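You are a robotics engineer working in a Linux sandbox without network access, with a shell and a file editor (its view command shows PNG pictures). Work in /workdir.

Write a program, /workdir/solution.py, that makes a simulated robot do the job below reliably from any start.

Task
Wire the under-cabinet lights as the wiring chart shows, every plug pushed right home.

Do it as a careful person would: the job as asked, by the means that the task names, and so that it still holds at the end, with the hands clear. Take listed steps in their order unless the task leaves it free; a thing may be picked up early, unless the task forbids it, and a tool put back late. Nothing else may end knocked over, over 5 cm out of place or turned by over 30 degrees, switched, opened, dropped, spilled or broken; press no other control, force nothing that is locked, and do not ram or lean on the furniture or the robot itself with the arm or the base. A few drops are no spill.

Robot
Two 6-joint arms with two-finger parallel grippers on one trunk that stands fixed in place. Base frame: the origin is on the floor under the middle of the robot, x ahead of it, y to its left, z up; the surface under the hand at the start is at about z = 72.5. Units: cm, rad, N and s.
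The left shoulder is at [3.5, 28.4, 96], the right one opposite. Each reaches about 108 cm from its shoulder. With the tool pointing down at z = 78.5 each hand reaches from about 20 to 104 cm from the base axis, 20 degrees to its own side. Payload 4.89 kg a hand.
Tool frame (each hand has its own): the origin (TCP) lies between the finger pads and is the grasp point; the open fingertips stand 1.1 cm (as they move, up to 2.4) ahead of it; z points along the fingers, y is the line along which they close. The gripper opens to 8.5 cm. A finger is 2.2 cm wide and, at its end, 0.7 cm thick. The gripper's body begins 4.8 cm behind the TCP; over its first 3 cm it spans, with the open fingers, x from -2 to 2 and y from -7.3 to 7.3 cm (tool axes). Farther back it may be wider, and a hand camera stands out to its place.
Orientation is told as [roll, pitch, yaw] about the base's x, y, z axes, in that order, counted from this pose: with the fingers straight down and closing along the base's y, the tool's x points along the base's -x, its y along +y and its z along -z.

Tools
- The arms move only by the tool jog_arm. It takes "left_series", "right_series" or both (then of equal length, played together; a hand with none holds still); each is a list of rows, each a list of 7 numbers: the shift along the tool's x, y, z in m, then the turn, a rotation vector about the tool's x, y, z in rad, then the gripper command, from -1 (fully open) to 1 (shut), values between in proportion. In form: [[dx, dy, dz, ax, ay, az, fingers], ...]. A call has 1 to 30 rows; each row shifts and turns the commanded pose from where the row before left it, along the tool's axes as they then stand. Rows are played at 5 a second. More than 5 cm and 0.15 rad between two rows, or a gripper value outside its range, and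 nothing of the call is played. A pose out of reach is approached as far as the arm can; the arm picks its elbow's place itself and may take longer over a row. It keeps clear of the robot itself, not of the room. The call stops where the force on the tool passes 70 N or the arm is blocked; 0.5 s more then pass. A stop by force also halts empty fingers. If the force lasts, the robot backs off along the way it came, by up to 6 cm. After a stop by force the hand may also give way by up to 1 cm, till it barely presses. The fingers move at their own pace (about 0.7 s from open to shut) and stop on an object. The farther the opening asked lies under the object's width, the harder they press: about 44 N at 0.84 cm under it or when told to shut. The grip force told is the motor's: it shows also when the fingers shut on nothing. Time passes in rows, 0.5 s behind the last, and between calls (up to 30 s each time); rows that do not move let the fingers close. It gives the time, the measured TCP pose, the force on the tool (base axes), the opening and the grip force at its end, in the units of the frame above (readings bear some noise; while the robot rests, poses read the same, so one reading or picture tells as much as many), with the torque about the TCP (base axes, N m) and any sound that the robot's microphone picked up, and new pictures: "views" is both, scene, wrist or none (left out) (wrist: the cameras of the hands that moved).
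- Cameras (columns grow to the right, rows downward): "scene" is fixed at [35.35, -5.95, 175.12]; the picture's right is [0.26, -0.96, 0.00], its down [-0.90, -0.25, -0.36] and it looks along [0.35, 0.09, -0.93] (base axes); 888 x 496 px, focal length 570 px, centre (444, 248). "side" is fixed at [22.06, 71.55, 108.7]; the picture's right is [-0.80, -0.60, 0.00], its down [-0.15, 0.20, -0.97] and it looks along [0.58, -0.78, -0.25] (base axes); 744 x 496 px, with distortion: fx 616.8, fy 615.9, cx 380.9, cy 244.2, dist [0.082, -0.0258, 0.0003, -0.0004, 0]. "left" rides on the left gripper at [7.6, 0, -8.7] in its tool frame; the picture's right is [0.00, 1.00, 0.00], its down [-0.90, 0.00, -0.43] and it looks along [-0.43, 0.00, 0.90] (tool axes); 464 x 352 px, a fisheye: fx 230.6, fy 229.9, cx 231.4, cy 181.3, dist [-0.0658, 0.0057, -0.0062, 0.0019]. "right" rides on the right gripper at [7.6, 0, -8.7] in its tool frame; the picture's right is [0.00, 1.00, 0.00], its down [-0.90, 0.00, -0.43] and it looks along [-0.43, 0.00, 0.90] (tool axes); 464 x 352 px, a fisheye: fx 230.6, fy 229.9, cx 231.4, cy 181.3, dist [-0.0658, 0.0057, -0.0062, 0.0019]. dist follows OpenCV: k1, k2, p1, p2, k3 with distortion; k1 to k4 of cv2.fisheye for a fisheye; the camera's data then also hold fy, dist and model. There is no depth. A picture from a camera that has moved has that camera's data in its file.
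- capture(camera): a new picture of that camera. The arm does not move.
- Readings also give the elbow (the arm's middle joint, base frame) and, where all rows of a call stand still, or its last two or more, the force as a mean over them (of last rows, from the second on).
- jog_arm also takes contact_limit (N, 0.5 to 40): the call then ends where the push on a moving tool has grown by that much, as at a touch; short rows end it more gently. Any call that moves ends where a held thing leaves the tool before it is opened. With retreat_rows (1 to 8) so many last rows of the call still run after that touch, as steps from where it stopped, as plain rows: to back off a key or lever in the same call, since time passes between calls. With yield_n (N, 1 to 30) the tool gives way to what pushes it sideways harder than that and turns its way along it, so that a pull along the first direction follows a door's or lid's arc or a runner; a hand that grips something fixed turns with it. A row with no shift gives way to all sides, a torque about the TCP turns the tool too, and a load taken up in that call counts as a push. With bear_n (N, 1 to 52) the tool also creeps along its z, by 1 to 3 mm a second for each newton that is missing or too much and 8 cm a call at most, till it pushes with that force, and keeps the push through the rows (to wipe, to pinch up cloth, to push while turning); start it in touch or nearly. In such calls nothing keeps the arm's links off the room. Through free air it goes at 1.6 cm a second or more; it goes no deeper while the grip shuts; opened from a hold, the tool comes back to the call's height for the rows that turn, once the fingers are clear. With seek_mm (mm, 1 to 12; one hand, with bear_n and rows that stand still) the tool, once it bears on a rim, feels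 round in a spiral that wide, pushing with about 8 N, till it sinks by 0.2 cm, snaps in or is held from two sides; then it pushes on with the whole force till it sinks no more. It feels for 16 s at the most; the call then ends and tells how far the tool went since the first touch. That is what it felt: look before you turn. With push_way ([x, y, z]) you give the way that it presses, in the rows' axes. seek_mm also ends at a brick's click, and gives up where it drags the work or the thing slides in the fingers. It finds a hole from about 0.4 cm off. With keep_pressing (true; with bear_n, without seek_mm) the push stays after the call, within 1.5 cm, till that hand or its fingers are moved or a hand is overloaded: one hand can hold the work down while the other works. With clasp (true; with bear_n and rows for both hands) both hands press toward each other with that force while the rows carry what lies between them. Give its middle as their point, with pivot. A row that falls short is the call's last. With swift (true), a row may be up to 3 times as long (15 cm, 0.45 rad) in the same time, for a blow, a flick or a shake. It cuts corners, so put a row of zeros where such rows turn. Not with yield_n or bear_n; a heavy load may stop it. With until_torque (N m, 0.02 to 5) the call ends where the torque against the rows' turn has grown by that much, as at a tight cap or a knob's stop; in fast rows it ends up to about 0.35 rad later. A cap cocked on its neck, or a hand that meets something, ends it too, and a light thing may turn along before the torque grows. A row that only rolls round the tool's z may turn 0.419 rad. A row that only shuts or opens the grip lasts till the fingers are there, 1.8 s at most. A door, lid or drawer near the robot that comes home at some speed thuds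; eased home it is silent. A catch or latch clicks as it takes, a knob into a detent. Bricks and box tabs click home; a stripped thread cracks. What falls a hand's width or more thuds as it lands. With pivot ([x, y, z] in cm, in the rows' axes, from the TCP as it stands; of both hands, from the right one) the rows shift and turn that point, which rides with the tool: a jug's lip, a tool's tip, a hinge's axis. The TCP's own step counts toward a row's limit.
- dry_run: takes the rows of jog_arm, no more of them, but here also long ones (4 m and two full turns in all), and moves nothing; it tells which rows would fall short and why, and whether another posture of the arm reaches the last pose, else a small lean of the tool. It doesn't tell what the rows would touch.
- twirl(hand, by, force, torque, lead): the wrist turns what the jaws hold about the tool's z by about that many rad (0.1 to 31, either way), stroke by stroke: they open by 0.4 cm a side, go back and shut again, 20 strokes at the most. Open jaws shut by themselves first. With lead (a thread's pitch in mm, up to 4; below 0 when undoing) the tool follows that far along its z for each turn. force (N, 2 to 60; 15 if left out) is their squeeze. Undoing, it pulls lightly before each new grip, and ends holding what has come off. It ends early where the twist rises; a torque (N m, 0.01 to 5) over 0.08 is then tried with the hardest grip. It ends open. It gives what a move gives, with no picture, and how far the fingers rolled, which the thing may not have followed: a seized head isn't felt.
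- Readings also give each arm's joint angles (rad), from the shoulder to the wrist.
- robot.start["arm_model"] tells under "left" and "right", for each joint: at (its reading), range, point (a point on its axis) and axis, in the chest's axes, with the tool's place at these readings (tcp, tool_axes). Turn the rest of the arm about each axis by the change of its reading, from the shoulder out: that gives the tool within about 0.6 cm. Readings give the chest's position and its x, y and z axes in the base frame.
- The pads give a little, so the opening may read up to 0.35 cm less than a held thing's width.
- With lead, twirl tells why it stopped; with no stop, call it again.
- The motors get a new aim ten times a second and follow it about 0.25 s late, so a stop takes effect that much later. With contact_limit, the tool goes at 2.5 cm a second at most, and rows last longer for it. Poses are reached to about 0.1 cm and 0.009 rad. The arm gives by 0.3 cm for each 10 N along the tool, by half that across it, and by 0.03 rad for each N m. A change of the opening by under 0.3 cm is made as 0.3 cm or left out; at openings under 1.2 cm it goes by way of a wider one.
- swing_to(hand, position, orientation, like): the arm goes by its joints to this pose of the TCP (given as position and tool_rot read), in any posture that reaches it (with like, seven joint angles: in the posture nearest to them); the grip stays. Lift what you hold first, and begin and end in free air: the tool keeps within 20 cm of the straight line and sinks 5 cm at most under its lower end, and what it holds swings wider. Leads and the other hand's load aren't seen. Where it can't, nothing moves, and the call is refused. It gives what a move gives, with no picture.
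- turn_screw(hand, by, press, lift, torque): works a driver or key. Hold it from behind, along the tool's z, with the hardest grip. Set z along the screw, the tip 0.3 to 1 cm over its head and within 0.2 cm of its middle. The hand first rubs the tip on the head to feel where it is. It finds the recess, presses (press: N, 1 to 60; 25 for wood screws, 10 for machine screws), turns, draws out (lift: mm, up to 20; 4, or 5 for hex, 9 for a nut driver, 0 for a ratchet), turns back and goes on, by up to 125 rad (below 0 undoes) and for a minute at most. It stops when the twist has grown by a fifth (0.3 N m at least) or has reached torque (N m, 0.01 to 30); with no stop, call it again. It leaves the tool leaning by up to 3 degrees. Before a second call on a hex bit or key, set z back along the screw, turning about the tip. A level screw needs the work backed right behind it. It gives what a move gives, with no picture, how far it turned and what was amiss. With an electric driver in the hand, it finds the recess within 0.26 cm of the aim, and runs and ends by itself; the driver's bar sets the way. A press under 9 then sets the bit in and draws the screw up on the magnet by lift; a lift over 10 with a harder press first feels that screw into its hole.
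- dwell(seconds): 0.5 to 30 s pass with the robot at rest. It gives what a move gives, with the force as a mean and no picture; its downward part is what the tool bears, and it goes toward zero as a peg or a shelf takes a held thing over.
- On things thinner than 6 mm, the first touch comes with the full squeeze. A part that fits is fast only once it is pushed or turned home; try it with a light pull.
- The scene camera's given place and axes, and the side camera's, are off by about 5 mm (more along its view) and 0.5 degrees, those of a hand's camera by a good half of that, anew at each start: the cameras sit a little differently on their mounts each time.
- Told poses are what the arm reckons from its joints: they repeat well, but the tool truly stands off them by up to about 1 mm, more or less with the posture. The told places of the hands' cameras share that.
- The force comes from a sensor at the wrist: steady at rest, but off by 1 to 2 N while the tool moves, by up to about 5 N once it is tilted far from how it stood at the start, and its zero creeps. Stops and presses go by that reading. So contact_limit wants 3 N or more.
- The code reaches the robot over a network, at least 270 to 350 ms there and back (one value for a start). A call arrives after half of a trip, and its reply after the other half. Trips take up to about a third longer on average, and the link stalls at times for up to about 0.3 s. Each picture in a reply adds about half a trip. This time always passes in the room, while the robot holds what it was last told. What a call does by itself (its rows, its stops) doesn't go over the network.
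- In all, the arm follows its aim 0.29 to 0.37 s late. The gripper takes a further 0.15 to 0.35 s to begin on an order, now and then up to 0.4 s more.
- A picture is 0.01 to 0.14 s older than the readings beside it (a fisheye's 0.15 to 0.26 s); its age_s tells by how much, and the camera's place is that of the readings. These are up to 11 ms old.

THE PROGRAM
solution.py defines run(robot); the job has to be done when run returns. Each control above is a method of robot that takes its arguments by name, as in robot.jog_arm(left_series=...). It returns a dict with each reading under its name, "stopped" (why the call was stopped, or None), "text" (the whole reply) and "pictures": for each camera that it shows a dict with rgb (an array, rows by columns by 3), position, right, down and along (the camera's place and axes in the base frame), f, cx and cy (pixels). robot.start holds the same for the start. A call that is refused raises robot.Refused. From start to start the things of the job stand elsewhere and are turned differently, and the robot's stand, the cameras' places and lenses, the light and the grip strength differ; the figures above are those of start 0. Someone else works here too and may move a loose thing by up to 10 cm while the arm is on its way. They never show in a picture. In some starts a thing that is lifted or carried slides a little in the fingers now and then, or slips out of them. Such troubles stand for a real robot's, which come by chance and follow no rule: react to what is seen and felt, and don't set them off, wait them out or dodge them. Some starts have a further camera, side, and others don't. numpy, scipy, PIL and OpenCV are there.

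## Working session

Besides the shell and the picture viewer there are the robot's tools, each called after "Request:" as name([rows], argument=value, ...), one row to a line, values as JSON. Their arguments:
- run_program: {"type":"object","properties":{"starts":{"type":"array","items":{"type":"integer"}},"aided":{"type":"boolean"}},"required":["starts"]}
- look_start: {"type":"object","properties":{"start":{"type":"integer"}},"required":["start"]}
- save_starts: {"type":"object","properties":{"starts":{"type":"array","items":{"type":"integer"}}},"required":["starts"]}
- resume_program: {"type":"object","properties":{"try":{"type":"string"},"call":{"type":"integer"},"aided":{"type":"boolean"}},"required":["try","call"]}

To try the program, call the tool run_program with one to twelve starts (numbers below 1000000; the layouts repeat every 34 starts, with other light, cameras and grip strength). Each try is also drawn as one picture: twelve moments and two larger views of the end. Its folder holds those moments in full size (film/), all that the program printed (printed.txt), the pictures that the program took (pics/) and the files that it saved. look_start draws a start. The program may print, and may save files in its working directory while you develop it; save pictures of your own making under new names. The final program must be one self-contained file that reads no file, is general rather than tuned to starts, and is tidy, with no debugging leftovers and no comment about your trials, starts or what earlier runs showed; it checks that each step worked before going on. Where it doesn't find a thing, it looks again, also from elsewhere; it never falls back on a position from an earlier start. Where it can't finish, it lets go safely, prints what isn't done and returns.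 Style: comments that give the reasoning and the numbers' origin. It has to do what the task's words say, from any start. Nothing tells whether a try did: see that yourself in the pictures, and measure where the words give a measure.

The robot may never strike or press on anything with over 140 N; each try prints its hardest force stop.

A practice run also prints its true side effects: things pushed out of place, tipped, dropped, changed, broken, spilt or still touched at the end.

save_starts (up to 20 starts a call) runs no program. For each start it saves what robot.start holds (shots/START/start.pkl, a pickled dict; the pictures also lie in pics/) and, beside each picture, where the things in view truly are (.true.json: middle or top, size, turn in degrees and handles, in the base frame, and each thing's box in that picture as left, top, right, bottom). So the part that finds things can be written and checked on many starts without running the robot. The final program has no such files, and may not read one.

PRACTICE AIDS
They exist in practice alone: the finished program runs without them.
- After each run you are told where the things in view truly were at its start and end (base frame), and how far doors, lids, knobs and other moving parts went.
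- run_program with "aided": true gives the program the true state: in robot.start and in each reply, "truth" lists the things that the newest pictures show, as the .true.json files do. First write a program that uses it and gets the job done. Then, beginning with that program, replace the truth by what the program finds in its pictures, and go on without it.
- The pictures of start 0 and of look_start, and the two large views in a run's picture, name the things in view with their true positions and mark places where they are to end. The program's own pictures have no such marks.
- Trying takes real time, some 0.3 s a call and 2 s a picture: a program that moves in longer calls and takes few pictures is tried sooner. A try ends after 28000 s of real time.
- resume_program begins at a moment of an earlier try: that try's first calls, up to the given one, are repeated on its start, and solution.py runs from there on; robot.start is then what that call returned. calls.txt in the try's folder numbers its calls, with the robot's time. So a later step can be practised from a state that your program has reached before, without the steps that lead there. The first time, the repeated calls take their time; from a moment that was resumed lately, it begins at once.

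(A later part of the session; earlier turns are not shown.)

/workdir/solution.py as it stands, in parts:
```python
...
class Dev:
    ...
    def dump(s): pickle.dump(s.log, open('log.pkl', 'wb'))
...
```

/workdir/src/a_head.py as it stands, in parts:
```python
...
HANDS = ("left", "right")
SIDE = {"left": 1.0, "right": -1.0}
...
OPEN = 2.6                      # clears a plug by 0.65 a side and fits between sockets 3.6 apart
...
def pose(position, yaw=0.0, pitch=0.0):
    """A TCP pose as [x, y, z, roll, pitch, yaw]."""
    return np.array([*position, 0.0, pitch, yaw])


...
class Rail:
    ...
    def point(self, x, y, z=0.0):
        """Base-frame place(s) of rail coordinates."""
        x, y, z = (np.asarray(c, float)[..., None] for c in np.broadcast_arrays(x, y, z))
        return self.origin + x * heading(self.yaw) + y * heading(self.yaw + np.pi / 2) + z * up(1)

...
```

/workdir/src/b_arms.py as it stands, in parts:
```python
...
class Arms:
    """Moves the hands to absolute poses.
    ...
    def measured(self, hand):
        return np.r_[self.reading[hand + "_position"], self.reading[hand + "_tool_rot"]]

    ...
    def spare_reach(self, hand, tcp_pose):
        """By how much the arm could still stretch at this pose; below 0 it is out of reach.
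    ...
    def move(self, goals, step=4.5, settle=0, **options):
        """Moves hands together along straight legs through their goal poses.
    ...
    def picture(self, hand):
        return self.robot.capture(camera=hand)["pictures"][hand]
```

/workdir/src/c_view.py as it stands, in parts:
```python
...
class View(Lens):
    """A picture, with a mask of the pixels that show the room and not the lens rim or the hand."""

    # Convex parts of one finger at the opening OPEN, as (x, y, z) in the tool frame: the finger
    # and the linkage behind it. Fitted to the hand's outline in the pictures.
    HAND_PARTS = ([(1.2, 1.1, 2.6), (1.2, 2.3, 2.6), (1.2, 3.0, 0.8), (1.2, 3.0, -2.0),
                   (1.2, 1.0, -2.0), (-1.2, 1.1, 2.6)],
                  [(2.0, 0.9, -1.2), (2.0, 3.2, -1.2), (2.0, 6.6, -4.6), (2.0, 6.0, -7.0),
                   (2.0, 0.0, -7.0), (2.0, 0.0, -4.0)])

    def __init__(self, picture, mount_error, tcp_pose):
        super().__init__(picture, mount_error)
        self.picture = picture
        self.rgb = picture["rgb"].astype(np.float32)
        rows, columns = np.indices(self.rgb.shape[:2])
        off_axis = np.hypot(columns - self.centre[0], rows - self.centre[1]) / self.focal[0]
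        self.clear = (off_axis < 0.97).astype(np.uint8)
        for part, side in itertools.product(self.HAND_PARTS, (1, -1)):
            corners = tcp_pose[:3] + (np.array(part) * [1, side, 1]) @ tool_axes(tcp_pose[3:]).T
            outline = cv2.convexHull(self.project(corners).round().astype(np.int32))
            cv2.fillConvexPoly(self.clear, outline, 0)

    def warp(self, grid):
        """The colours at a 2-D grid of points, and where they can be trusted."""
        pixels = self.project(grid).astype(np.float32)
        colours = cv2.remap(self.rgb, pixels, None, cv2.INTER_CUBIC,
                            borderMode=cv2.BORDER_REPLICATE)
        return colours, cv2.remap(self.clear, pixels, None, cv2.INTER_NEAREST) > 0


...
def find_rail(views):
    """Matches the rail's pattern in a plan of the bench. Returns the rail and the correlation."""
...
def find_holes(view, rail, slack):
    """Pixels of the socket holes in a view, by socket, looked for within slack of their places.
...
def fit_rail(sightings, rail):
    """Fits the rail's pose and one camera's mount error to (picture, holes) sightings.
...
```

View /workdir/tmp/a.png

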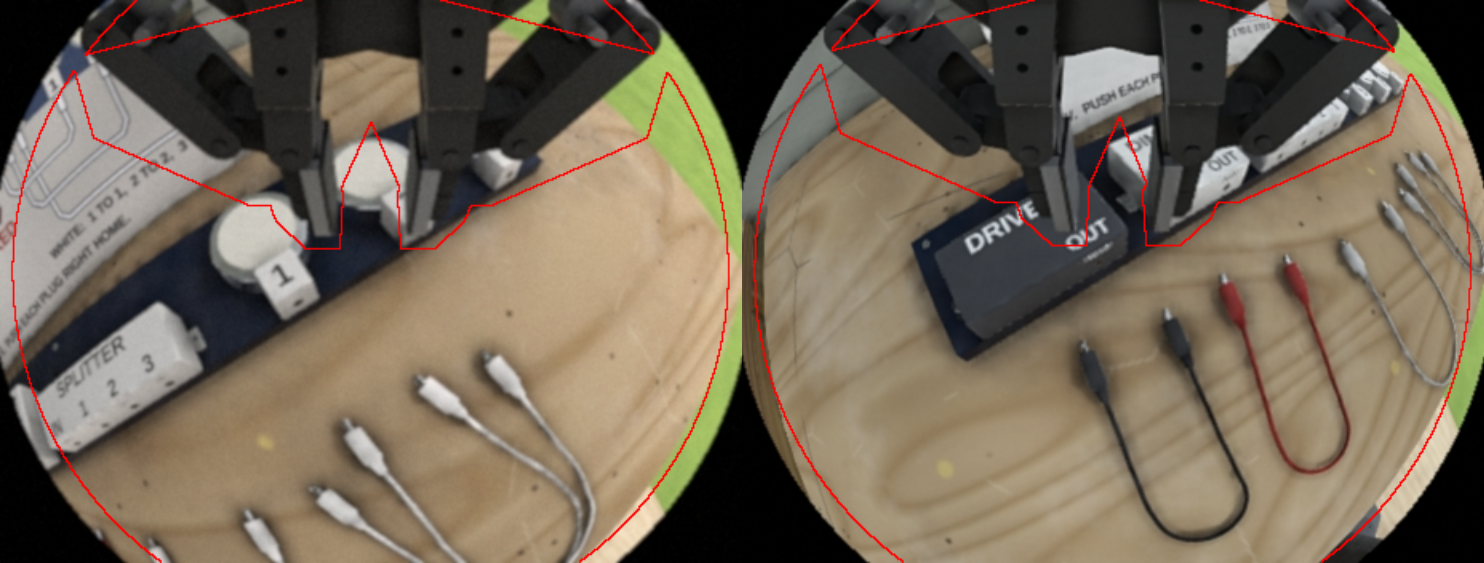

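```bash
cd /workdir; python3 - <<'E'
s=open('src/c_view.py').read()
a=s.index("    # Convex parts of one finger"); b=s.index("    def warp(")
s=s[:a]+'''    # Outline of one finger and its linkage at the opening OPEN, in focal lengths from the
    # picture's centre, with a margin of 0.03 for the camera's mount.
    HAND = np.array([(0.055, 0.06), (0.2, 0.06), (0.24, 0.2), (0.28, 0.25), (0.39, 0.25),
                     (0.83, 0.58), (0.83, 1.0), (0.0, 1.0), (0.0, 0.56), (0.07, 0.56)])

    def __init__(self, picture, mount_error):
        super().__init__(picture, mount_error)
        self.picture = picture
        self.rgb = picture["rgb"].astype(np.float32)
        rows, columns = np.indices(self.rgb.shape[:2])
        off_axis = np.hypot(columns - self.centre[0], rows - self.centre[1]) / self.focal[0]
        self.clear = (off_axis < 0.98).astype(np.uint8)
        for side in (1, -1):
            outline = self.HAND * [side, 1] * self.focal + self.centre
            cv2.fillPoly(self.clear, [outline.round().astype(np.int32)], 0)

'''+s[b:]
open('src/c_view.py','w').write(s)
E
cat > src/dev_log.py <<'E'


import pickle as _pickle, time as _time, traceback as _tb
_run = run


class _Logged:
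    def __init__(self, robot):
        self._r, self.start, self.Refused, self.log = robot, robot.start, robot.Refused, []
        self.log.append(('start', {}, {k: v for k, v in robot.start.items() if k != 'pictures'}))
    def __getattr__(self, name):
        f = getattr(self._r, name)
        def call(**kw):
            rep = f(**kw); self.log.append((name, kw, rep)); return rep
        return call


def run(robot):
    r = _Logged(robot); t = _time.time(); c = _time.process_time()
    try:
        _run(r)
    except Exception:
        print(_tb.format_exc())
    _pickle.dump(r.log, open('log.pkl', 'wb'))
    print('real %.0f s, cpu %.0f s' % (_time.time() - t, _time.process_time() - c))
E
cat > src/x_collect.py <<'E'
def run(robot):
    arms = Arms(robot)
    arms.move({h: [pose([78, 22 * SIDE[h], 98], 0, -0.3)] for h in HANDS}, settle=1)
    rail, sc = find_rail([View(arms.picture(h), np.zeros(6)) for h in HANDS])
    print(rail, sc)
    stations = [((-8, 8, 13), 0.55, -0.2), ((-8, -36, 13), -0.55, -0.2)], [((-5, 3, 8), 0.0, -0.5), ((-5, -36, 8), 0.0, -0.1)], [((-4, 17, 9), -0.5, -0.1), ((-5, -26, 9), 0.5, -0.1)], [((-5, 27, 12), -0.3, -0.3), ((-5, -12, 8), 0.0, -0.5)]
    seen = {h: [] for h in HANDS}
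    for st in stations:
        goals = {h: [pose(rail.point(*p), rail.yaw + y, pt)] for h, (p, y, pt) in zip(HANDS, st)}
        print([round(arms.spare_reach(h, goals[h][0]), 1) for h in HANDS], arms.move(goals, settle=2), [np.abs(arms.measured(h) - arms.aim[h]).max().round(2) for h in HANDS])
        for h in HANDS:
            p = arms.picture(h); seen[h].append((p, find_holes(View(p, np.zeros(6)), rail, 1.5)))
    for h in HANDS:
        r, e, m = fit_rail(seen[h], rail)
        print(h, r.origin.round(2), round(r.yaw, 4), e.round(3), [list(x) for _, x in seen[h]], np.median(m).round(2), m.max().round(2))
    for ys in ((2, -38), (20, -20)):
        goals = {h: [pose(rail.point(-12, y, 23), rail.yaw, 0.1)] for h, y in zip(HANDS, ys)}
        print([round(arms.spare_reach(h, goals[h][0]), 1) for h in HANDS], arms.move(goals, settle=1), [np.abs(arms.measured(h) - arms.aim[h]).max().round(2) for h in HANDS])
        for h in HANDS:
            arms.picture(h)
E
cat src/a_head.py src/b_arms.py src/c_view.py src/x_collect.py src/dev_log.py > solution.py
```

```text
(no output)
```

Request:
run_program(starts=[4,13,10], aided=true)

```text
start 4: the program ran to its end; ended at 24 s after 21 calls; force stops 0; side effects: none; picture: runs/008_start4/film.png
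truly, at the start (base frame, cm): black lead middle [70.0, 24.6, 72.8]; black plug middle [77.7, 30.2, 73.1], turned -72.0 degrees; black plug middle [79.0, 25.0, 73.2], turned -67.0 degrees; red lead middle [74.1, 22.7, 72.9]; red plug middle [83.3, 19.7, 73.1], turned -127.0 degrees; red plug middle [79.7, 14.9, 73.1], turned -125.0 degrees; white lead middle [68.3, -9.6, 72.8]; white plug middle [79.6, -6.0, 73.1], turned -98.0 degrees; white plug middle [78.3, -15.9, 73.1], turned -99.0 degrees; white lead middle [72.9, -14.2, 72.7]; white plug middle [84.0, -10.0, 73.1], turned -94.0 degrees; white plug middle [83.2, -20.0, 73.1], turned -94.0 degrees; white lead middle [70.9, -36.6, 72.7]; white plug middle [81.1, -30.6, 73.1], turned -84.0 degrees; white plug middle [82.1, -40.5, 73.1], turned -84.0 degrees
truly, at the end (base frame, cm): black lead middle [70.0, 24.6, 72.8]; black plug middle [77.7, 30.2, 73.1], turned -72.0 degrees; black plug middle [79.0, 25.0, 73.2], turned -67.0 degrees; red lead middle [74.1, 22.7, 72.9]; red plug middle [83.3, 19.7, 73.1], turned -127.0 degrees; red plug middle [79.7, 14.9, 73.1], turned -125.0 degrees; white lead middle [68.3, -9.6, 72.8]; white plug middle [79.6, -6.0, 73.1], turned -98.0 degrees; white plug middle [78.3, -15.9, 73.1], turned -99.0 degrees; white lead middle [72.9, -14.2, 72.7]; white plug middle [84.0, -10.0, 73.1], turned -94.0 degrees; white plug middle [83.2, -20.0, 73.1], turned -94.0 degrees; white lead middle [70.9, -36.6, 72.7]; white plug middle [81.1, -30.6, 73.1], turned -84.0 degrees; white plug middle [82.1, -40.5, 73.1], turned -84.0 degrees; wiring chart middle [115.4, -3.4, 85.8], turned -97.0 degrees
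Rail(origin=array([88.5,  5.5, 72.5]), yaw=np.float64(-0.03490658503988659)) 0.6973355
[np.float64(14.8), np.float64(21.0)] None [np.float64(0.05), np.float64(0.08)]
[np.float64(18.0), np.float64(17.7)] None [np.float64(0.07), np.float64(0.08)]
[np.float64(13.1), np.float64(15.0)] None [np.float64(0.07), np.float64(0.12)]
[np.float64(19.9), np.float64(17.0)] None [np.float64(0.08), np.float64(0.07)]
left [87.98  5.28 72.47] -0.0017 [-0.082  0.281 -0.221 -0.001 -0.     0.   ] [[3], [1, 4, 5, 6], [], []] 0.03 0.04
right [87.93  5.2  72.53] 0.0006 [-0.605  0.123 -0.035 -0.001  0.003 -0.002] [[8], [7], [8, 9], [3, 4, 5, 7]] 0.14 0.19
[np.float64(8.0), np.float64(15.9)] None [np.float64(0.07), np.float64(0.06)]
[np.float64(12.9), np.float64(11.0)] None [np.float64(0.04), np.float64(0.09)]
real 18 s, cpu 1 s

start 13: the program ran to its end; ended at 26 s after 21 calls; force stops 0; side effects: none; picture: runs/008_start13/film.png
truly, at the start (base frame, cm): black lead middle [69.8, 33.5, 73.2]; black plug middle [78.6, 34.4, 73.1], turned 102.0 degrees; black plug middle [72.4, 25.3, 73.1], turned 11.0 degrees; red lead middle [72.9, 21.5, 73.2]; red plug middle [82.4, 21.8, 73.1], turned -104.0 degrees; red plug middle [80.9, 16.2, 73.1], turned -107.0 degrees; white lead middle [71.2, -6.4, 72.7]; white plug middle [79.5, 0.6, 73.1], turned -81.0 degrees; white plug middle [83.8, -8.8, 73.1], turned -79.0 degrees; white lead middle [66.5, -9.1, 72.8]; white plug middle [77.0, -3.3, 73.1], turned -84.0 degrees; white plug middle [77.6, -13.3, 73.1], turned -86.0 degrees; white lead middle [66.1, -30.4, 72.7]; white plug middle [72.2, -20.3, 73.1], turned -56.0 degrees; white plug middle [77.8, -28.5, 73.1], turned -56.0 degrees
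truly, at the end (base frame, cm): black lead middle [69.8, 33.5, 73.2]; black plug middle [78.6, 34.4, 73.1], turned 102.0 degrees; black plug middle [72.4, 25.3, 73.1], turned 11.0 degrees; red lead middle [72.9, 21.5, 73.2]; red plug middle [82.4, 21.8, 73.1], turned -104.0 degrees; red plug middle [80.9, 16.2, 73.1], turned -107.0 degrees; white lead middle [71.2, -6.4, 72.7]; white plug middle [79.5, 0.6, 73.1], turned -81.0 degrees; white plug middle [83.8, -8.8, 73.1], turned -79.0 degrees; white lead middle [66.5, -9.1, 72.8]; white plug middle [77.0, -3.3, 73.1], turned -84.0 degrees; white plug middle [77.6, -13.3, 73.1], turned -86.0 degrees; white lead middle [66.1, -30.4, 72.7]; white plug middle [72.2, -20.3, 73.1], turned -56.0 degrees; white plug middle [77.8, -28.5, 73.1], turned -56.0 degrees; wiring chart middle [114.5, -9.1, 85.8], turned -86.0 degrees
Rail(origin=array([88.5, 10.5, 72.5]), yaw=np.float64(-0.03490658503988659)) 0.7153168
[np.float64(16.6), np.float64(19.8)] None [np.float64(0.03), np.float64(0.04)]
[np.float64(20.1), np.float64(16.7)] None [np.float64(0.06), np.float64(0.04)]
[np.float64(14.1), np.float64(13.5)] None [np.float64(0.02), np.float64(0.06)]
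[np.float64(20.2), np.float64(14.5)] None [np.float64(0.05), np.float64(0.08)]
left [87.93 10.19 72.52] -0.003 [-0.287  0.236  0.484 -0.001  0.002  0.001] [[3], [4, 5, 6], [], []] 0.05 0.07
right [88.   10.37 72.54] -0.0 [ 0.    -0.213  0.25   0.002 -0.002  0.005] [[8], [7], [8], [3, 4, 6, 7]] 0.03 0.09
[np.float64(9.9), np.float64(15.1)] None [np.float64(0.05), np.float64(0.04)]
[np.float64(13.8), np.float64(9.2)] None [np.float64(0.06), np.float64(0.09)]
real 19 s, cpu 1 s

start 10: the program ran to its end; ended at 25 s after 21 calls; force stops 0; side effects: none; picture: runs/008_start10/film.png
truly, at the start (base frame, cm): black lead middle [62.9, 41.6, 72.8]; black plug middle [72.2, 40.6, 73.1], turned -115.0 degrees; black plug middle [69.7, 35.2, 73.1], turned -115.0 degrees; red lead middle [57.4, 15.4, 72.7]; red plug middle [67.0, 16.3, 73.1], turned -103.0 degrees; red plug middle [65.6, 10.5, 73.1], turned -103.0 degrees; white lead middle [65.6, -3.7, 72.8]; white plug middle [74.8, 3.8, 73.1], turned -75.0 degrees; white plug middle [77.3, -5.9, 73.1], turned -76.0 degrees; white lead middle [65.2, 3.2, 72.7]; white plug middle [74.9, 9.9, 73.1], turned -80.0 degrees; white plug middle [76.6, 0.1, 73.1], turned -80.0 degrees; white lead middle [53.0, -19.1, 72.3]; white plug middle [62.6, -12.2, 73.1], turned -79.0 degrees; white plug middle [64.5, -21.8, 73.1], turned -79.0 degrees
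truly, at the end (base frame, cm): black lead middle [62.9, 41.6, 72.8]; black plug middle [72.2, 40.6, 73.1], turned -115.0 degrees; black plug middle [69.7, 35.2, 73.1], turned -115.0 degrees; red lead middle [57.4, 15.4, 72.7]; red plug middle [67.0, 16.3, 73.1], turned -103.0 degrees; red plug middle [65.6, 10.5, 73.1], turned -103.0 degrees; white lead middle [65.6, -3.7, 72.8]; white plug middle [74.8, 3.8, 73.1], turned -75.0 degrees; white plug middle [77.3, -5.9, 73.1], turned -76.0 degrees; white lead middle [65.2, 3.2, 72.7]; white plug middle [74.9, 9.9, 73.1], turned -80.0 degrees; white plug middle [76.6, 0.1, 73.1], turned -80.0 degrees; white lead middle [53.0, -19.1, 72.3]; white plug middle [62.6, -12.2, 73.1], turned -79.0 degrees; white plug middle [64.5, -21.8, 73.1], turned -79.0 degrees
Rail(origin=array([83.5, 15.5, 72.5]), yaw=np.float64(-0.03490658503988659)) 0.75918275
[np.float64(23.0), np.float64(23.0)] None [np.float64(0.05), np.float64(0.03)]
[np.float64(26.7), np.float64(20.2)] None [np.float64(0.1), np.float64(0.09)]
[np.float64(19.8), np.float64(16.4)] None [np.float64(0.07), np.float64(0.08)]
[np.float64(25.2), np.float64(15.9)] None [np.float64(0.04), np.float64(0.11)]
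left [82.99 15.06 72.49] 0.0004 [ 0.006 -0.138 -0.346  0.001 -0.002 -0.002] [[3], [1, 4, 5, 6], [], []] 0.02 0.04
right [82.87 15.36 72.52] -0.0016 [-0.228 -0.11   0.174 -0.001 -0.001  0.003] [[8], [7], [8, 9], [3, 4, 7]] 0.08 0.15
[np.float64(16.0), np.float64(18.5)] None [np.float64(0.02), np.float64(0.06)]
[np.float64(19.0), np.float64(11.3)] None [np.float64(0.09), np.float64(0.1)]
real 18 s, cpu 1 s
```

```bash
cd /workdir; for d in $(ls -d runs/* | tail -3); do echo $d; cat $d/printed.txt | sed 's/np.float64//g'; done
```

```text
runs/008_start10
Rail(origin=array([83.5, 15.5, 72.5]), yaw=(-0.03490658503988659)) 0.75918275
[(23.0), (23.0)] None [(0.05), (0.03)]
[(26.7), (20.2)] None [(0.1), (0.09)]
[(19.8), (16.4)] None [(0.07), (0.08)]
[(25.2), (15.9)] None [(0.04), (0.11)]
left [82.99 15.06 72.49] 0.0004 [ 0.006 -0.138 -0.346  0.001 -0.002 -0.002] [[3], [1, 4, 5, 6], [], []] 0.02 0.04
right [82.87 15.36 72.52] -0.0016 [-0.228 -0.11   0.174 -0.001 -0.001  0.003] [[8], [7], [8, 9], [3, 4, 7]] 0.08 0.15
[(16.0), (18.5)] None [(0.02), (0.06)]
[(19.0), (11.3)] None [(0.09), (0.1)]
real 18 s, cpu 1 s
runs/008_start13
Rail(origin=array([88.5, 10.5, 72.5]), yaw=(-0.03490658503988659)) 0.7153168
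[(16.6), (19.8)] None [(0.03), (0.04)]
[(20.1), (16.7)] None [(0.06), (0.04)]
[(14.1), (13.5)] None [(0.02), (0.06)]
[(20.2), (14.5)] None [(0.05), (0.08)]
left [87.93 10.19 72.52] -0.003 [-0.287  0.236  0.484 -0.001  0.002  0.001] [[3], [4, 5, 6], [], []] 0.05 0.07
right [88.   10.37 72.54] -0.0 [ 0.    -0.213  0.25   0.002 -0.002  0.005] [[8], [7], [8], [3, 4, 6, 7]] 0.03 0.09
[(9.9), (15.1)] None [(0.05), (0.04)]
[(13.8), (9.2)] None [(0.06), (0.09)]
real 19 s, cpu 1 s
runs/008_start4
Rail(origin=array([88.5,  5.5, 72.5]), yaw=(-0.03490658503988659)) 0.6973355
[(14.8), (21.0)] None [(0.05), (0.08)]
[(18.0), (17.7)] None [(0.07), (0.08)]
[(13.1), (15.0)] None [(0.07), (0.12)]
[(19.9), (17.0)] None [(0.08), (0.07)]
left [87.98  5.28 72.47] -0.0017 [-0.082  0.281 -0.221 -0.001 -0.     0.   ] [[3], [1, 4, 5, 6], [], []] 0.03 0.04
right [87.93  5.2  72.53] 0.0006 [-0.605  0.123 -0.035 -0.001  0.003 -0.002] [[8], [7], [8, 9], [3, 4, 5, 7]] 0.14 0.19
[(8.0), (15.9)] None [(0.07), (0.06)]
[(12.9), (11.0)] None [(0.04), (0.09)]
real 18 s, cpu 1 s
```

```bash
cd /workdir && ls -la . src runs && cat src/a_head.py src/b_arms.py
```

```text
.:
total 96
drwxr-xr-x  8 agent agent  4096 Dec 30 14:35 .
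drwxr-xr-x 22 root  root   4096 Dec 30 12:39 ..
-rw-r--r--  1 agent agent  1735 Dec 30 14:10 ba.py
-rw-r--r--  1 agent agent  2103 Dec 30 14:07 devlib.py
-rw-r--r--  1 agent agent   667 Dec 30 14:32 m.py
-rw-r--r--  1 agent agent 16654 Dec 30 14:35 part.py
drwxr-xr-x  2 agent agent  4096 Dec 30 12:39 pics
drwxr-xr-x 10 agent agent  4096 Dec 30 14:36 runs
drwxr-xr-x 36 agent agent  4096 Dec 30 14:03 shots
-rw-r--r--  1 agent agent 18644 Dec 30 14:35 solution.py
drwxr-xr-x  2 agent agent  4096 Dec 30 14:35 src
drwxr-xr-x  3 agent agent  4096 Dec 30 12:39 start0
-rw-r--r--  1 agent agent   771 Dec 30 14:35 t1.py
drwxr-xr-x  2 agent agent  4096 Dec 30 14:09 tmp
-rw-r--r--  1 agent agent  2236 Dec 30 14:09 tools.py
-rw-r--r--  1 agent agent  1524 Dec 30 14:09 tri.py

runs:
total 40
drwxr-xr-x 10 agent agent 4096 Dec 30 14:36 .
drwxr-xr-x  8 agent agent 4096 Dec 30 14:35 ..
drwxr-xr-x  4 agent agent 4096 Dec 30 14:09 003_start2
drwxr-xr-x  4 agent agent 4096 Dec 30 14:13 004_start2
drwxr-xr-x  4 agent agent 4096 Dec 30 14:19 005_start2
drwxr-xr-x  4 agent agent 4096 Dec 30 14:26 006_start2
drwxr-xr-x  4 agent agent 4096 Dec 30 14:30 007_start2
drwxr-xr-x  4 agent agent 4096 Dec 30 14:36 008_start10
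drwxr-xr-x  4 agent agent 4096 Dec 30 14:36 008_start13
drwxr-xr-x  4 agent agent 4096 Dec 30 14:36 008_start4

src:
total 36
drwxr-xr-x 2 agent agent 4096 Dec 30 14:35 .
drwxr-xr-x 8 agent agent 4096 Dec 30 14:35 ..
-rw-r--r-- 1 agent agent 3387 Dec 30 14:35 a_head.py
-rw-r--r-- 1 agent agent 5392 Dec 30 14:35 b_arms.py
-rw-r--r-- 1 agent agent 7605 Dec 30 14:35 c_view.py
-rw-r--r-- 1 agent agent  788 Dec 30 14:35 dev_log.py
-rw-r--r-- 1 agent agent 1472 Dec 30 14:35 x_collect.py
"""Wire the under-cabinet lights: five leads, ten plugs, each pushed home into its socket.

The hand cameras find the rail and are calibrated on its socket holes. Then, plug by plug: look
at the bench, trace every cord to learn which plugs belong together, choose a plug that can be
gripped, and push it in until it snaps. Lengths are in cm, angles in rad, forces in N.
"""
import itertools
from dataclasses import dataclass

import cv2
import numpy as np
from scipy import ndimage
from scipy.optimize import least_squares
from scipy.spatial.transform import Rotation

# The rail, in its own frame: the origin is on the bench under the splitter's IN socket, x points
# into the sockets, y to the left. Measured by triangulation in hand-camera pictures.
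SOCKET_NAMES = ["DRIVER OUT", "DIMMER IN", "DIMMER OUT", "SPLITTER IN", "SPLITTER 1",
                "SPLITTER 2", "SPLITTER 3", "LIGHT 1", "LIGHT 2", "LIGHT 3"]
SOCKET_Y = np.array([18.8, 11.2, 7.2, 0.0, -4.2, -7.8, -11.4, -21.8, -31.3, -40.8])
SOCKET_HEIGHT = 3.25
RAIL_ENDS = (-46.6, 30.0)
RAIL_DEPTH = 10.8
BENCH_Z = 72.5                  # given with the task; the calibration refines it

# The wiring chart: colour, left socket, right socket.
CHART = [("black", 0, 1), ("red", 2, 3), ("white", 4, 7), ("white", 5, 8), ("white", 6, 9)]
COLOURS = ("black", "red", "white")
MATE = {s: t for _, a, b in CHART for s, t in ((a, b), (b, a))}
SOCKET_COLOUR = {s: colour for colour, a, b in CHART for s in (a, b)}

# A plug, along its axis from its middle, measured in the same pictures: the metal barrel's tip,
# the body's front and its rear shoulder, and the end of the tapered tail.
TIP, FRONT, SHOULDER, TAIL = 2.25, 1.3, -1.25, -2.25
PLUG_RADIUS, CORD_RADIUS = 0.65, 0.2

# The hand. Nearly shut fingertips stand 2.43 ahead of the TCP (felt on the bench).
HANDS = ("left", "right")
SIDE = {"left": 1.0, "right": -1.0}
FINGER_REACH, FINGER_HALF_WIDTH = 2.43, 1.1
OPEN = 2.6                      # clears a plug by 0.65 a side and fits between sockets 3.6 apart
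TOOL_DOWN = np.diag([-1.0, 1.0, -1.0])
CAMERA_MOUNT = np.array([7.6, 0.0, -8.7])


class GiveUp(Exception):
    """The job can't be carried on."""


def heading(yaw):
    """Level unit vector(s) of a yaw."""
    yaw = np.asarray(yaw, float)
    return np.stack([np.cos(yaw), np.sin(yaw), np.zeros_like(yaw)], -1)


def wrap(angle):
    return (angle + np.pi) % (2 * np.pi) - np.pi


def up(height):
    return np.array([0.0, 0.0, height])


def tool_axes(angles):
    return Rotation.from_euler("xyz", angles).as_matrix() @ TOOL_DOWN


def pose(position, yaw=0.0, pitch=0.0):
    """A TCP pose as [x, y, z, roll, pitch, yaw]."""
    return np.array([*position, 0.0, pitch, yaw])


def shifted(tcp_pose, shift):
    return tcp_pose + np.r_[shift, 0.0, 0.0, 0.0]


@dataclass
class Rail:
    origin: np.ndarray
    yaw: float

    def point(self, x, y, z=0.0):
        """Base-frame place(s) of rail coordinates."""
        x, y, z = (np.asarray(c, float)[..., None] for c in np.broadcast_arrays(x, y, z))
        return self.origin + x * heading(self.yaw) + y * heading(self.yaw + np.pi / 2) + z * up(1)

    def local(self, points):
        axes = np.array([heading(self.yaw), heading(self.yaw + np.pi / 2), up(1)])
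        return (np.asarray(points) - self.origin) @ axes.T

    def socket(self, index):
        return self.point(0.0, SOCKET_Y[index], SOCKET_HEIGHT)


# ------------------------------------------------------------------------------------------------
# Arms
# ------------------------------------------------------------------------------------------------

class Arms:
    """Moves the hands to absolute poses.

    jog_arm steps from the commanded pose, which differs from the measured one under load, so
    the commanded pose is kept here.
    """

    def __init__(self, robot):
        self.robot = robot
        self.reading = dict(robot.start)
        self.aim = {hand: self.measured(hand) for hand in HANDS}
        self.gap = {hand: OPEN for hand in HANDS}
        self.sounds = []
        chest = np.array(robot.start["chest position"])
        self.pivot = {hand: chest + robot.start["arm_model"][hand]["point"][0] for hand in HANDS}

    def measured(self, hand):
        return np.r_[self.reading[hand + "_position"], self.reading[hand + "_tool_rot"]]

    def force(self, hand):
        return np.array(self.reading[hand + "_force"])

    def opening(self, hand):
        return self.reading[hand + "_finger_gap"]

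    def spare_reach(self, hand, tcp_pose):
        """By how much the arm could still stretch at this pose; below 0 it is out of reach.

        From robot.start["arm_model"]: upper arm and forearm make 81.7, the wrist stands 13.4
        beside their plane and has links of 10 and, up to the TCP, 24.2. The last joint turns
        3.05 either way, of which 2.6 is used.
        """
        along = tool_axes(tcp_pose[3:])[:, 2]
        wrist = tcp_pose[:3] - 24.2 * along - self.pivot[hand]
        bearing = np.arctan2(wrist[1], wrist[0])
        bearing += SIDE[hand] * np.arcsin(min(1.0, 13.4 / np.hypot(*wrist[:2])))
        if abs(tcp_pose[5] - bearing) > 2.6:
            return -1.0
        across = heading(bearing + np.pi / 2)
        link = np.cross(along, across)
        forearm_end = wrist - (wrist @ across) * across - 10.0 * link / np.linalg.norm(link)
        return 81.7 - np.linalg.norm(forearm_end)

    def _call(self, paths, **options):
        """Plays up to 30 poses for each hand; a hand with fewer waits at its last."""
        count = max(len(path) for path in paths.values())
        paths = {hand: [self.aim[hand], *path] for hand, path in paths.items()}
        series = {}
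        for hand, path in paths.items():
            path += [path[-1]] * (count + 1 - len(path))
            fingers = 1.0 - 2.0 * self.gap[hand] / 8.5
            rows = []
            for a, b in zip(path, path[1:]):
                back = tool_axes(a[3:]).T
                turn = Rotation.from_matrix(back @ tool_axes(b[3:])).as_rotvec()
                rows.append(np.r_[back @ (b - a)[:3] / 100, turn, fingers].tolist())
            series[hand + "_series"] = rows
        reply = self.robot.jog_arm(**series, **options)
        self.reading.update(reply)
        self.sounds.append(str(reply.get("heard", "")))
        for hand, path in paths.items():
            self.aim[hand] = self._aim_after(hand, path, reply["stopped"])
        return reply["stopped"]

    def _aim_after(self, hand, path, stopped):
        if not stopped:
            return path[-1]
        now = self.measured(hand)
        if "row's line" not in stopped:
            return now
        # A touch leaves the command on the path, as far along as the tool got.
        dense = np.concatenate([np.linspace(a, b, 50) for a, b in zip(path, path[1:])])
        return dense[np.argmin(np.linalg.norm((dense - now) * [1, 1, 1, 10, 10, 10], axis=1))]

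    def move(self, goals, step=4.5, settle=0, **options):
        """Moves hands together along straight legs through their goal poses.

        step is the longest row, and settle the number of still rows at the end. Returns why the
        move was stopped, or None.
        """
        paths = {}
        for hand, poses in goals.items():
            path = [self.aim[hand]]
            for goal in poses:
                leg = goal - path[-1]
                rows = max(np.linalg.norm(leg[:3]) / step, np.abs(leg[3:]).sum() / 0.14, 1)
                path += list(np.linspace(path[-1], goal, int(np.ceil(rows)) + 1)[1:])
            paths[hand] = path[1:] + [path[-1]] * settle
        for first in range(0, max(len(path) for path in paths.values()), 30):
            stopped = self._call({hand: path[first:first + 30] for hand, path in paths.items()
                                  if len(path) > first}, **options)
            if stopped:
                return stopped
        return None

    def go(self, hand, *poses, **options):
        return self.move({hand: poses}, **options)

    def hold(self, hand, rows=3, **options):
        return self._call({hand: [self.aim[hand]] * rows}, **options)

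    def grip(self, hand, gap):
        """Sets the fingers and waits for them. Returns the opening they came to."""
        self.gap[hand] = gap
        self.hold(hand, 4)
        return self.opening(hand)

    def trimmed(self, hand, tcp_pose):
        """The command that brings the measured pose, not just the aim, to tcp_pose nearby."""
        return tcp_pose + self.aim[hand] - self.measured(hand)

    def heard(self, sound):
        """Whether the sound has been heard since self.sounds was last cleared."""
        return any(sound in text for text in self.sounds)

    def picture(self, hand):
        return self.robot.capture(camera=hand)["pictures"][hand]
```

```bash
cd /workdir && cat src/c_view.py src/x_collect.py src/dev_log.py tools.py
```

```text
# ------------------------------------------------------------------------------------------------
# Hand cameras and the rail
# ------------------------------------------------------------------------------------------------

class Lens:
    """A hand camera's fisheye, at the told pose corrected by the error of its mount."""

    def __init__(self, picture, mount_error):
        told = np.array([picture["right"], picture["down"], picture["along"]], float)
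        self.position = np.asarray(picture["position"], float) + mount_error[:3] @ told
        self.axes = Rotation.from_rotvec(mount_error[3:]).as_matrix().T @ told
        self.focal = np.array([picture["f"], picture["fy"]])
        self.centre = np.array([picture["cx"], picture["cy"]])
        self.dist = np.asarray(picture["dist"], float)

    def project(self, points):
        q = (points - self.position) @ self.axes.T
        radius = np.maximum(np.hypot(q[..., 0], q[..., 1]), 1e-9)
        angle = np.minimum(np.arctan2(radius, q[..., 2]), 1.3)
        bent = angle * np.polyval([*self.dist[::-1], 1.0], angle ** 2)
        return q[..., :2] * (bent / radius)[..., None] * self.focal + self.centre


class View(Lens):
    """A picture, with a mask of the pixels that show the room and not the lens rim or the hand."""

    # Outline of one finger and its linkage at the opening OPEN, in focal lengths from the
    # picture's centre, with a margin of 0.03 for the camera's mount.
    HAND = np.array([(0.055, 0.06), (0.2, 0.06), (0.24, 0.2), (0.28, 0.25), (0.39, 0.25),
                     (0.83, 0.58), (0.83, 1.0), (0.0, 1.0), (0.0, 0.56), (0.07, 0.56)])

    def __init__(self, picture, mount_error):
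        super().__init__(picture, mount_error)
        self.picture = picture
        self.rgb = picture["rgb"].astype(np.float32)
        rows, columns = np.indices(self.rgb.shape[:2])
        off_axis = np.hypot(columns - self.centre[0], rows - self.centre[1]) / self.focal[0]
        self.clear = (off_axis < 0.98).astype(np.uint8)
        for side in (1, -1):
            outline = self.HAND * [side, 1] * self.focal + self.centre
            cv2.fillPoly(self.clear, [outline.round().astype(np.int32)], 0)

    def warp(self, grid):
        """The colours at a 2-D grid of points, and where they can be trusted."""
        pixels = self.project(grid).astype(np.float32)
        colours = cv2.remap(self.rgb, pixels, None, cv2.INTER_CUBIC,
                            borderMode=cv2.BORDER_REPLICATE)
        return colours, cv2.remap(self.clear, pixels, None, cv2.INTER_NEAREST) > 0


def rail_template(x, y):
    """The rail's brightness from above: bench 0, dark plate -1, white parts 1."""
    plate = (x > 0) & (x < RAIL_DEPTH) & (y > RAIL_ENDS[0]) & (y < RAIL_ENDS[1])
    white = ((y > 5.0) & (y < 13.4) & (x < 7.0)) | ((y > -13.7) & (y < 2.1) & (x < 4.5))
    for light in SOCKET_Y[7:]:
        white |= (np.hypot(x - 6.0, y - light) < 3.5) | ((abs(y - light) < 1.35) & (x < 3.0))
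    return np.where(plate, np.where(white, 1.0, -1.0), 0.0).astype(np.float32)


def find_rail(views):
    """Matches the rail's pattern in a plan of the bench. Returns the rail and the correlation."""
    cell = 0.5
    x, y = np.meshgrid(np.arange(45, 125, cell), np.arange(-90, 90, cell), indexing="ij")
    grid = np.dstack([x, y, np.full_like(x, BENCH_Z + 4.0)])  # between plate and housing tops
    total, weights = np.zeros(x.shape), np.full(x.shape, 1e-12)
    for view in views:
        colours, seen = view.warp(grid)
        grey = colours.mean(2)
        weight = seen / np.linalg.norm(grid - view.position, axis=2) ** 4
        total += weight * np.clip(grey / np.median(grey[seen]) - 1.0, -0.7, 0.4)
        weights += weight
    plan = (total / weights).astype(np.float32)
    u, v = np.meshgrid(np.arange(-16, 24, cell), np.arange(-52, 36, cell), indexing="ij")
    best = (-1.0, None)
    for yaw in np.radians(np.arange(-20, 21, 1.0)):
        cos, sin = np.cos(yaw), np.sin(yaw)
        along, across = cos * u + sin * v, cos * v - sin * u
        window = ((along > -2.0) & (along < RAIL_DEPTH + 1.0)).astype(np.float32)
        match = cv2.matchTemplate(plan, rail_template(along, across), cv2.TM_CCOEFF_NORMED,
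                                  mask=window)
        match = np.nan_to_num(match, nan=0.0, posinf=0.0, neginf=0.0)
        at = np.unravel_index(match.argmax(), match.shape)
        if match[at] > best[0]:
            best = (match[at], Rail(np.array([x[at] - u[0, 0], y[at] - v[0, 0], BENCH_Z]), yaw))
    return best[1], best[0]


def find_holes(view, rail, slack):
    """Pixels of the socket holes in a view, by socket, looked for within slack of their places.

    The holes are dark discs 0.6 wide in the white fronts. The picture is laid onto the plane of
    the fronts, where they are round, and the row of holes is matched as a whole so that the
    lettering above them isn't taken for one. The driver's is too dark to measure.
    """
    cell = 0.05
    span = np.arange(-round((slack + 0.8) / cell), round((slack + 0.8) / cell) + 1) * cell
    dy, dz = np.meshgrid(span, span)
    patches = {}
    for index in range(1, len(SOCKET_Y)):
        sight = rail.socket(index) - view.position
        distance = np.linalg.norm(sight)
        if distance > 24 or sight @ heading(rail.yaw) < 0.35 * distance:
            continue                                        # too small or too foreshortened
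        grid = rail.point(0.0, SOCKET_Y[index] + dy, SOCKET_HEIGHT + dz)
        colours, seen = view.warp(grid)
        grey = colours.mean(2)
        # A hole is darker than the darkest part of a ring round it.
        ring = np.min([ndimage.shift(grey, 0.7 / cell * heading(a)[:2], order=0, mode="nearest")
                       for a in np.arange(8) * np.pi / 4], axis=0)
        depth = (ring - cv2.GaussianBlur(grey, (0, 0), 0.12 / cell)) / (grey.max() + 1.0)
        usable = ndimage.minimum_filter(seen, round(1.2 / cell))
        patches[index] = (grid, grey, np.where(usable, np.maximum(depth, 0.0), 0.0))
    if not patches:
        return {}
    votes = sum(cv2.GaussianBlur(depth, (0, 0), 0.2 / cell) for _, _, depth in patches.values())
    at = np.argmax(votes * (np.maximum(abs(dy), abs(dz)) <= slack))
    near = np.hypot(dy - dy.flat[at], dz - dz.flat[at]) < 0.5
    holes = {}
    for index, (grid, grey, depth) in patches.items():
        peak = np.argmax(depth * near)
        if depth.flat[peak] < 0.2:
            continue
        disc = np.hypot(dy - dy.flat[peak], dz - dz.flat[peak]) < 0.6
        dark = np.maximum(0.6 * np.percentile(grey[disc], 70) + 0.4 * grey.flat[peak] - grey, 0)
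        holes[index] = view.project(np.average(grid[disc], axis=0, weights=dark[disc]))
    return holes


def fit_rail(sightings, rail):
    """Fits the rail's pose and one camera's mount error to (picture, holes) sightings.

    Returns both and each hole's miss in pixels. The priors are the task's: a hand camera is off
    by about 0.3 cm and 0.005 rad. Hole centres are good to about 0.2 pixels.
    """
    def misses(v):
        trial = Rail(v[:3], v[3])
        return np.array([Lens(picture, v[4:]).project(trial.socket(index)) - pixel
                         for picture, holes in sightings for index, pixel in holes.items()])

    def residuals(v):
        return np.r_[misses(v).ravel() / 0.2, v[4:7] / 0.3, v[7:] / 0.005, (v[2] - BENCH_Z) / 0.1]

    start = np.r_[rail.origin, rail.yaw, np.zeros(6)]
    v = least_squares(residuals, start, loss="soft_l1", f_scale=1.5, x_scale="jac").x
    return Rail(v[:3], v[3]), v[4:], np.linalg.norm(misses(v), axis=1)


def run(robot):
    arms = Arms(robot)
    arms.move({h: [pose([78, 22 * SIDE[h], 98], 0, -0.3)] for h in HANDS}, settle=1)
    rail, sc = find_rail([View(arms.picture(h), np.zeros(6)) for h in HANDS])
    print(rail, sc)
    stations = [((-8, 8, 13), 0.55, -0.2), ((-8, -36, 13), -0.55, -0.2)], [((-5, 3, 8), 0.0, -0.5), ((-5, -36, 8), 0.0, -0.1)], [((-4, 17, 9), -0.5, -0.1), ((-5, -26, 9), 0.5, -0.1)], [((-5, 27, 12), -0.3, -0.3), ((-5, -12, 8), 0.0, -0.5)]
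    seen = {h: [] for h in HANDS}
    for st in stations:
        goals = {h: [pose(rail.point(*p), rail.yaw + y, pt)] for h, (p, y, pt) in zip(HANDS, st)}
        print([round(arms.spare_reach(h, goals[h][0]), 1) for h in HANDS], arms.move(goals, settle=2), [np.abs(arms.measured(h) - arms.aim[h]).max().round(2) for h in HANDS])
        for h in HANDS:
            p = arms.picture(h); seen[h].append((p, find_holes(View(p, np.zeros(6)), rail, 1.5)))
    for h in HANDS:
        r, e, m = fit_rail(seen[h], rail)
        print(h, r.origin.round(2), round(r.yaw, 4), e.round(3), [list(x) for _, x in seen[h]], np.median(m).round(2), m.max().round(2))
    for ys in ((2, -38), (20, -20)):
        goals = {h: [pose(rail.point(-12, y, 23), rail.yaw, 0.1)] for h, y in zip(HANDS, ys)}
        print([round(arms.spare_reach(h, goals[h][0]), 1) for h in HANDS], arms.move(goals, settle=1), [np.abs(arms.measured(h) - arms.aim[h]).max().round(2) for h in HANDS])
        for h in HANDS:
            arms.picture(h)


import pickle as _pickle, time as _time, traceback as _tb
_run = run


class _Logged:
    def __init__(self, robot):
        self._r, self.start, self.Refused, self.log = robot, robot.start, robot.Refused, []
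        self.log.append(('start', {}, {k: v for k, v in robot.start.items() if k != 'pictures'}))
    def __getattr__(self, name):
        f = getattr(self._r, name)
        def call(**kw):
            rep = f(**kw); self.log.append((name, kw, rep)); return rep
        return call


def run(robot):
    r = _Logged(robot); t = _time.time(); c = _time.process_time()
    try:
        _run(r)
    except Exception:
        print(_tb.format_exc())
    _pickle.dump(r.log, open('log.pkl', 'wb'))
    print('real %.0f s, cpu %.0f s' % (_time.time() - t, _time.process_time() - c))
import pickle, json, numpy as np, cv2
from PIL import Image
def load(s): return pickle.load(open(f'/workdir/shots/{s}/start.pkl','rb'))
def save(name, rgb): Image.fromarray(np.ascontiguousarray(rgb).astype(np.uint8)).save('/workdir/tmp/'+name)
def grid(ims, cols):
    h=max(i.shape[0] for i in ims); w=max(i.shape[1] for i in ims)
    rows=(len(ims)+cols-1)//cols
    o=np.zeros((rows*h,cols*w,3),np.uint8)
    for k,i in enumerate(ims):
        if i.ndim==2: i=np.dstack([i]*3)
        o[k//cols*h:k//cols*h+i.shape[0],k%cols*w:k%cols*w+i.shape[1]]=i
    return o
def lab(im,t):
    im=np.ascontiguousarray(im).copy(); cv2.putText(im,str(t),(5,22),0,0.8,(255,255,0),2); return im
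from scipy.spatial.transform import Rotation as Rot
def camR(p): return np.array([p['right'],p['down'],p['along']],float)
def proj(p,P):
    Q=(np.asarray(P,float)-p['position'])@camR(p).T
    if p.get('model')=='fisheye':
        r=np.hypot(Q[...,0],Q[...,1]); th=np.arctan2(r,Q[...,2]); k=p['dist']; t2=th*th
        d=th*(1+t2*(k[0]+t2*(k[1]+t2*(k[2]+t2*k[3]))))/np.maximum(r,1e-9)
        return np.stack([p['f']*Q[...,0]*d+p['cx'],p['fy']*Q[...,1]*d+p['cy']],-1)
    x=Q[...,0]/Q[...,2];y=Q[...,1]/Q[...,2]
    if 'dist' in p:
        k=p['dist'];r2=x*x+y*y;s=1+k[0]*r2+k[1]*r2*r2; x=x*s;y=y*s
    return np.stack([p['f']*x+p['cx'],p.get('fy',p['f'])*y+p['cy']],-1)
def ray(p,uv):
    uv=np.asarray(uv,float); x=(uv[...,0]-p['cx'])/p['f']; y=(uv[...,1]-p['cy'])/p['fy']
    d=np.hypot(x,y); th=d.copy(); k=p['dist']
    for _ in range(10):
        t2=th*th; th=d/(1+t2*(k[0]+t2*(k[1]+t2*(k[2]+t2*k[3]))))
    s=np.sin(th)/np.maximum(d,1e-9)
    return np.stack([x*s,y*s,np.cos(th)],-1)@camR(p)
def warp(p,P,interp=cv2.INTER_CUBIC):
    uv=proj(p,P).astype('f4'); return cv2.remap(p['rgb'],uv[...,0],uv[...,1],interp)
def topgrid(x0,x1,y0,y1,k,z):
    X,Y=np.meshgrid(np.arange(x1,x0,-1/k),np.arange(y1,y0,-1/k),indexing='ij'); return np.dstack([X,Y,X*0+z])
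def frontgrid(z0,z1,y0,y1,k,x):
    Z,Y=np.meshgrid(np.arange(z1,z0,-1/k),np.arange(y1,y0,-1/k),indexing='ij'); return np.dstack([Z*0+x,Y,Z])
def caps(run):
    L=pickle.load(open(f'/workdir/runs/{run}/log.pkl','rb'))
    return [(r,list(r['pictures'].values())[0]) for t,r in L if t=='cap']
```

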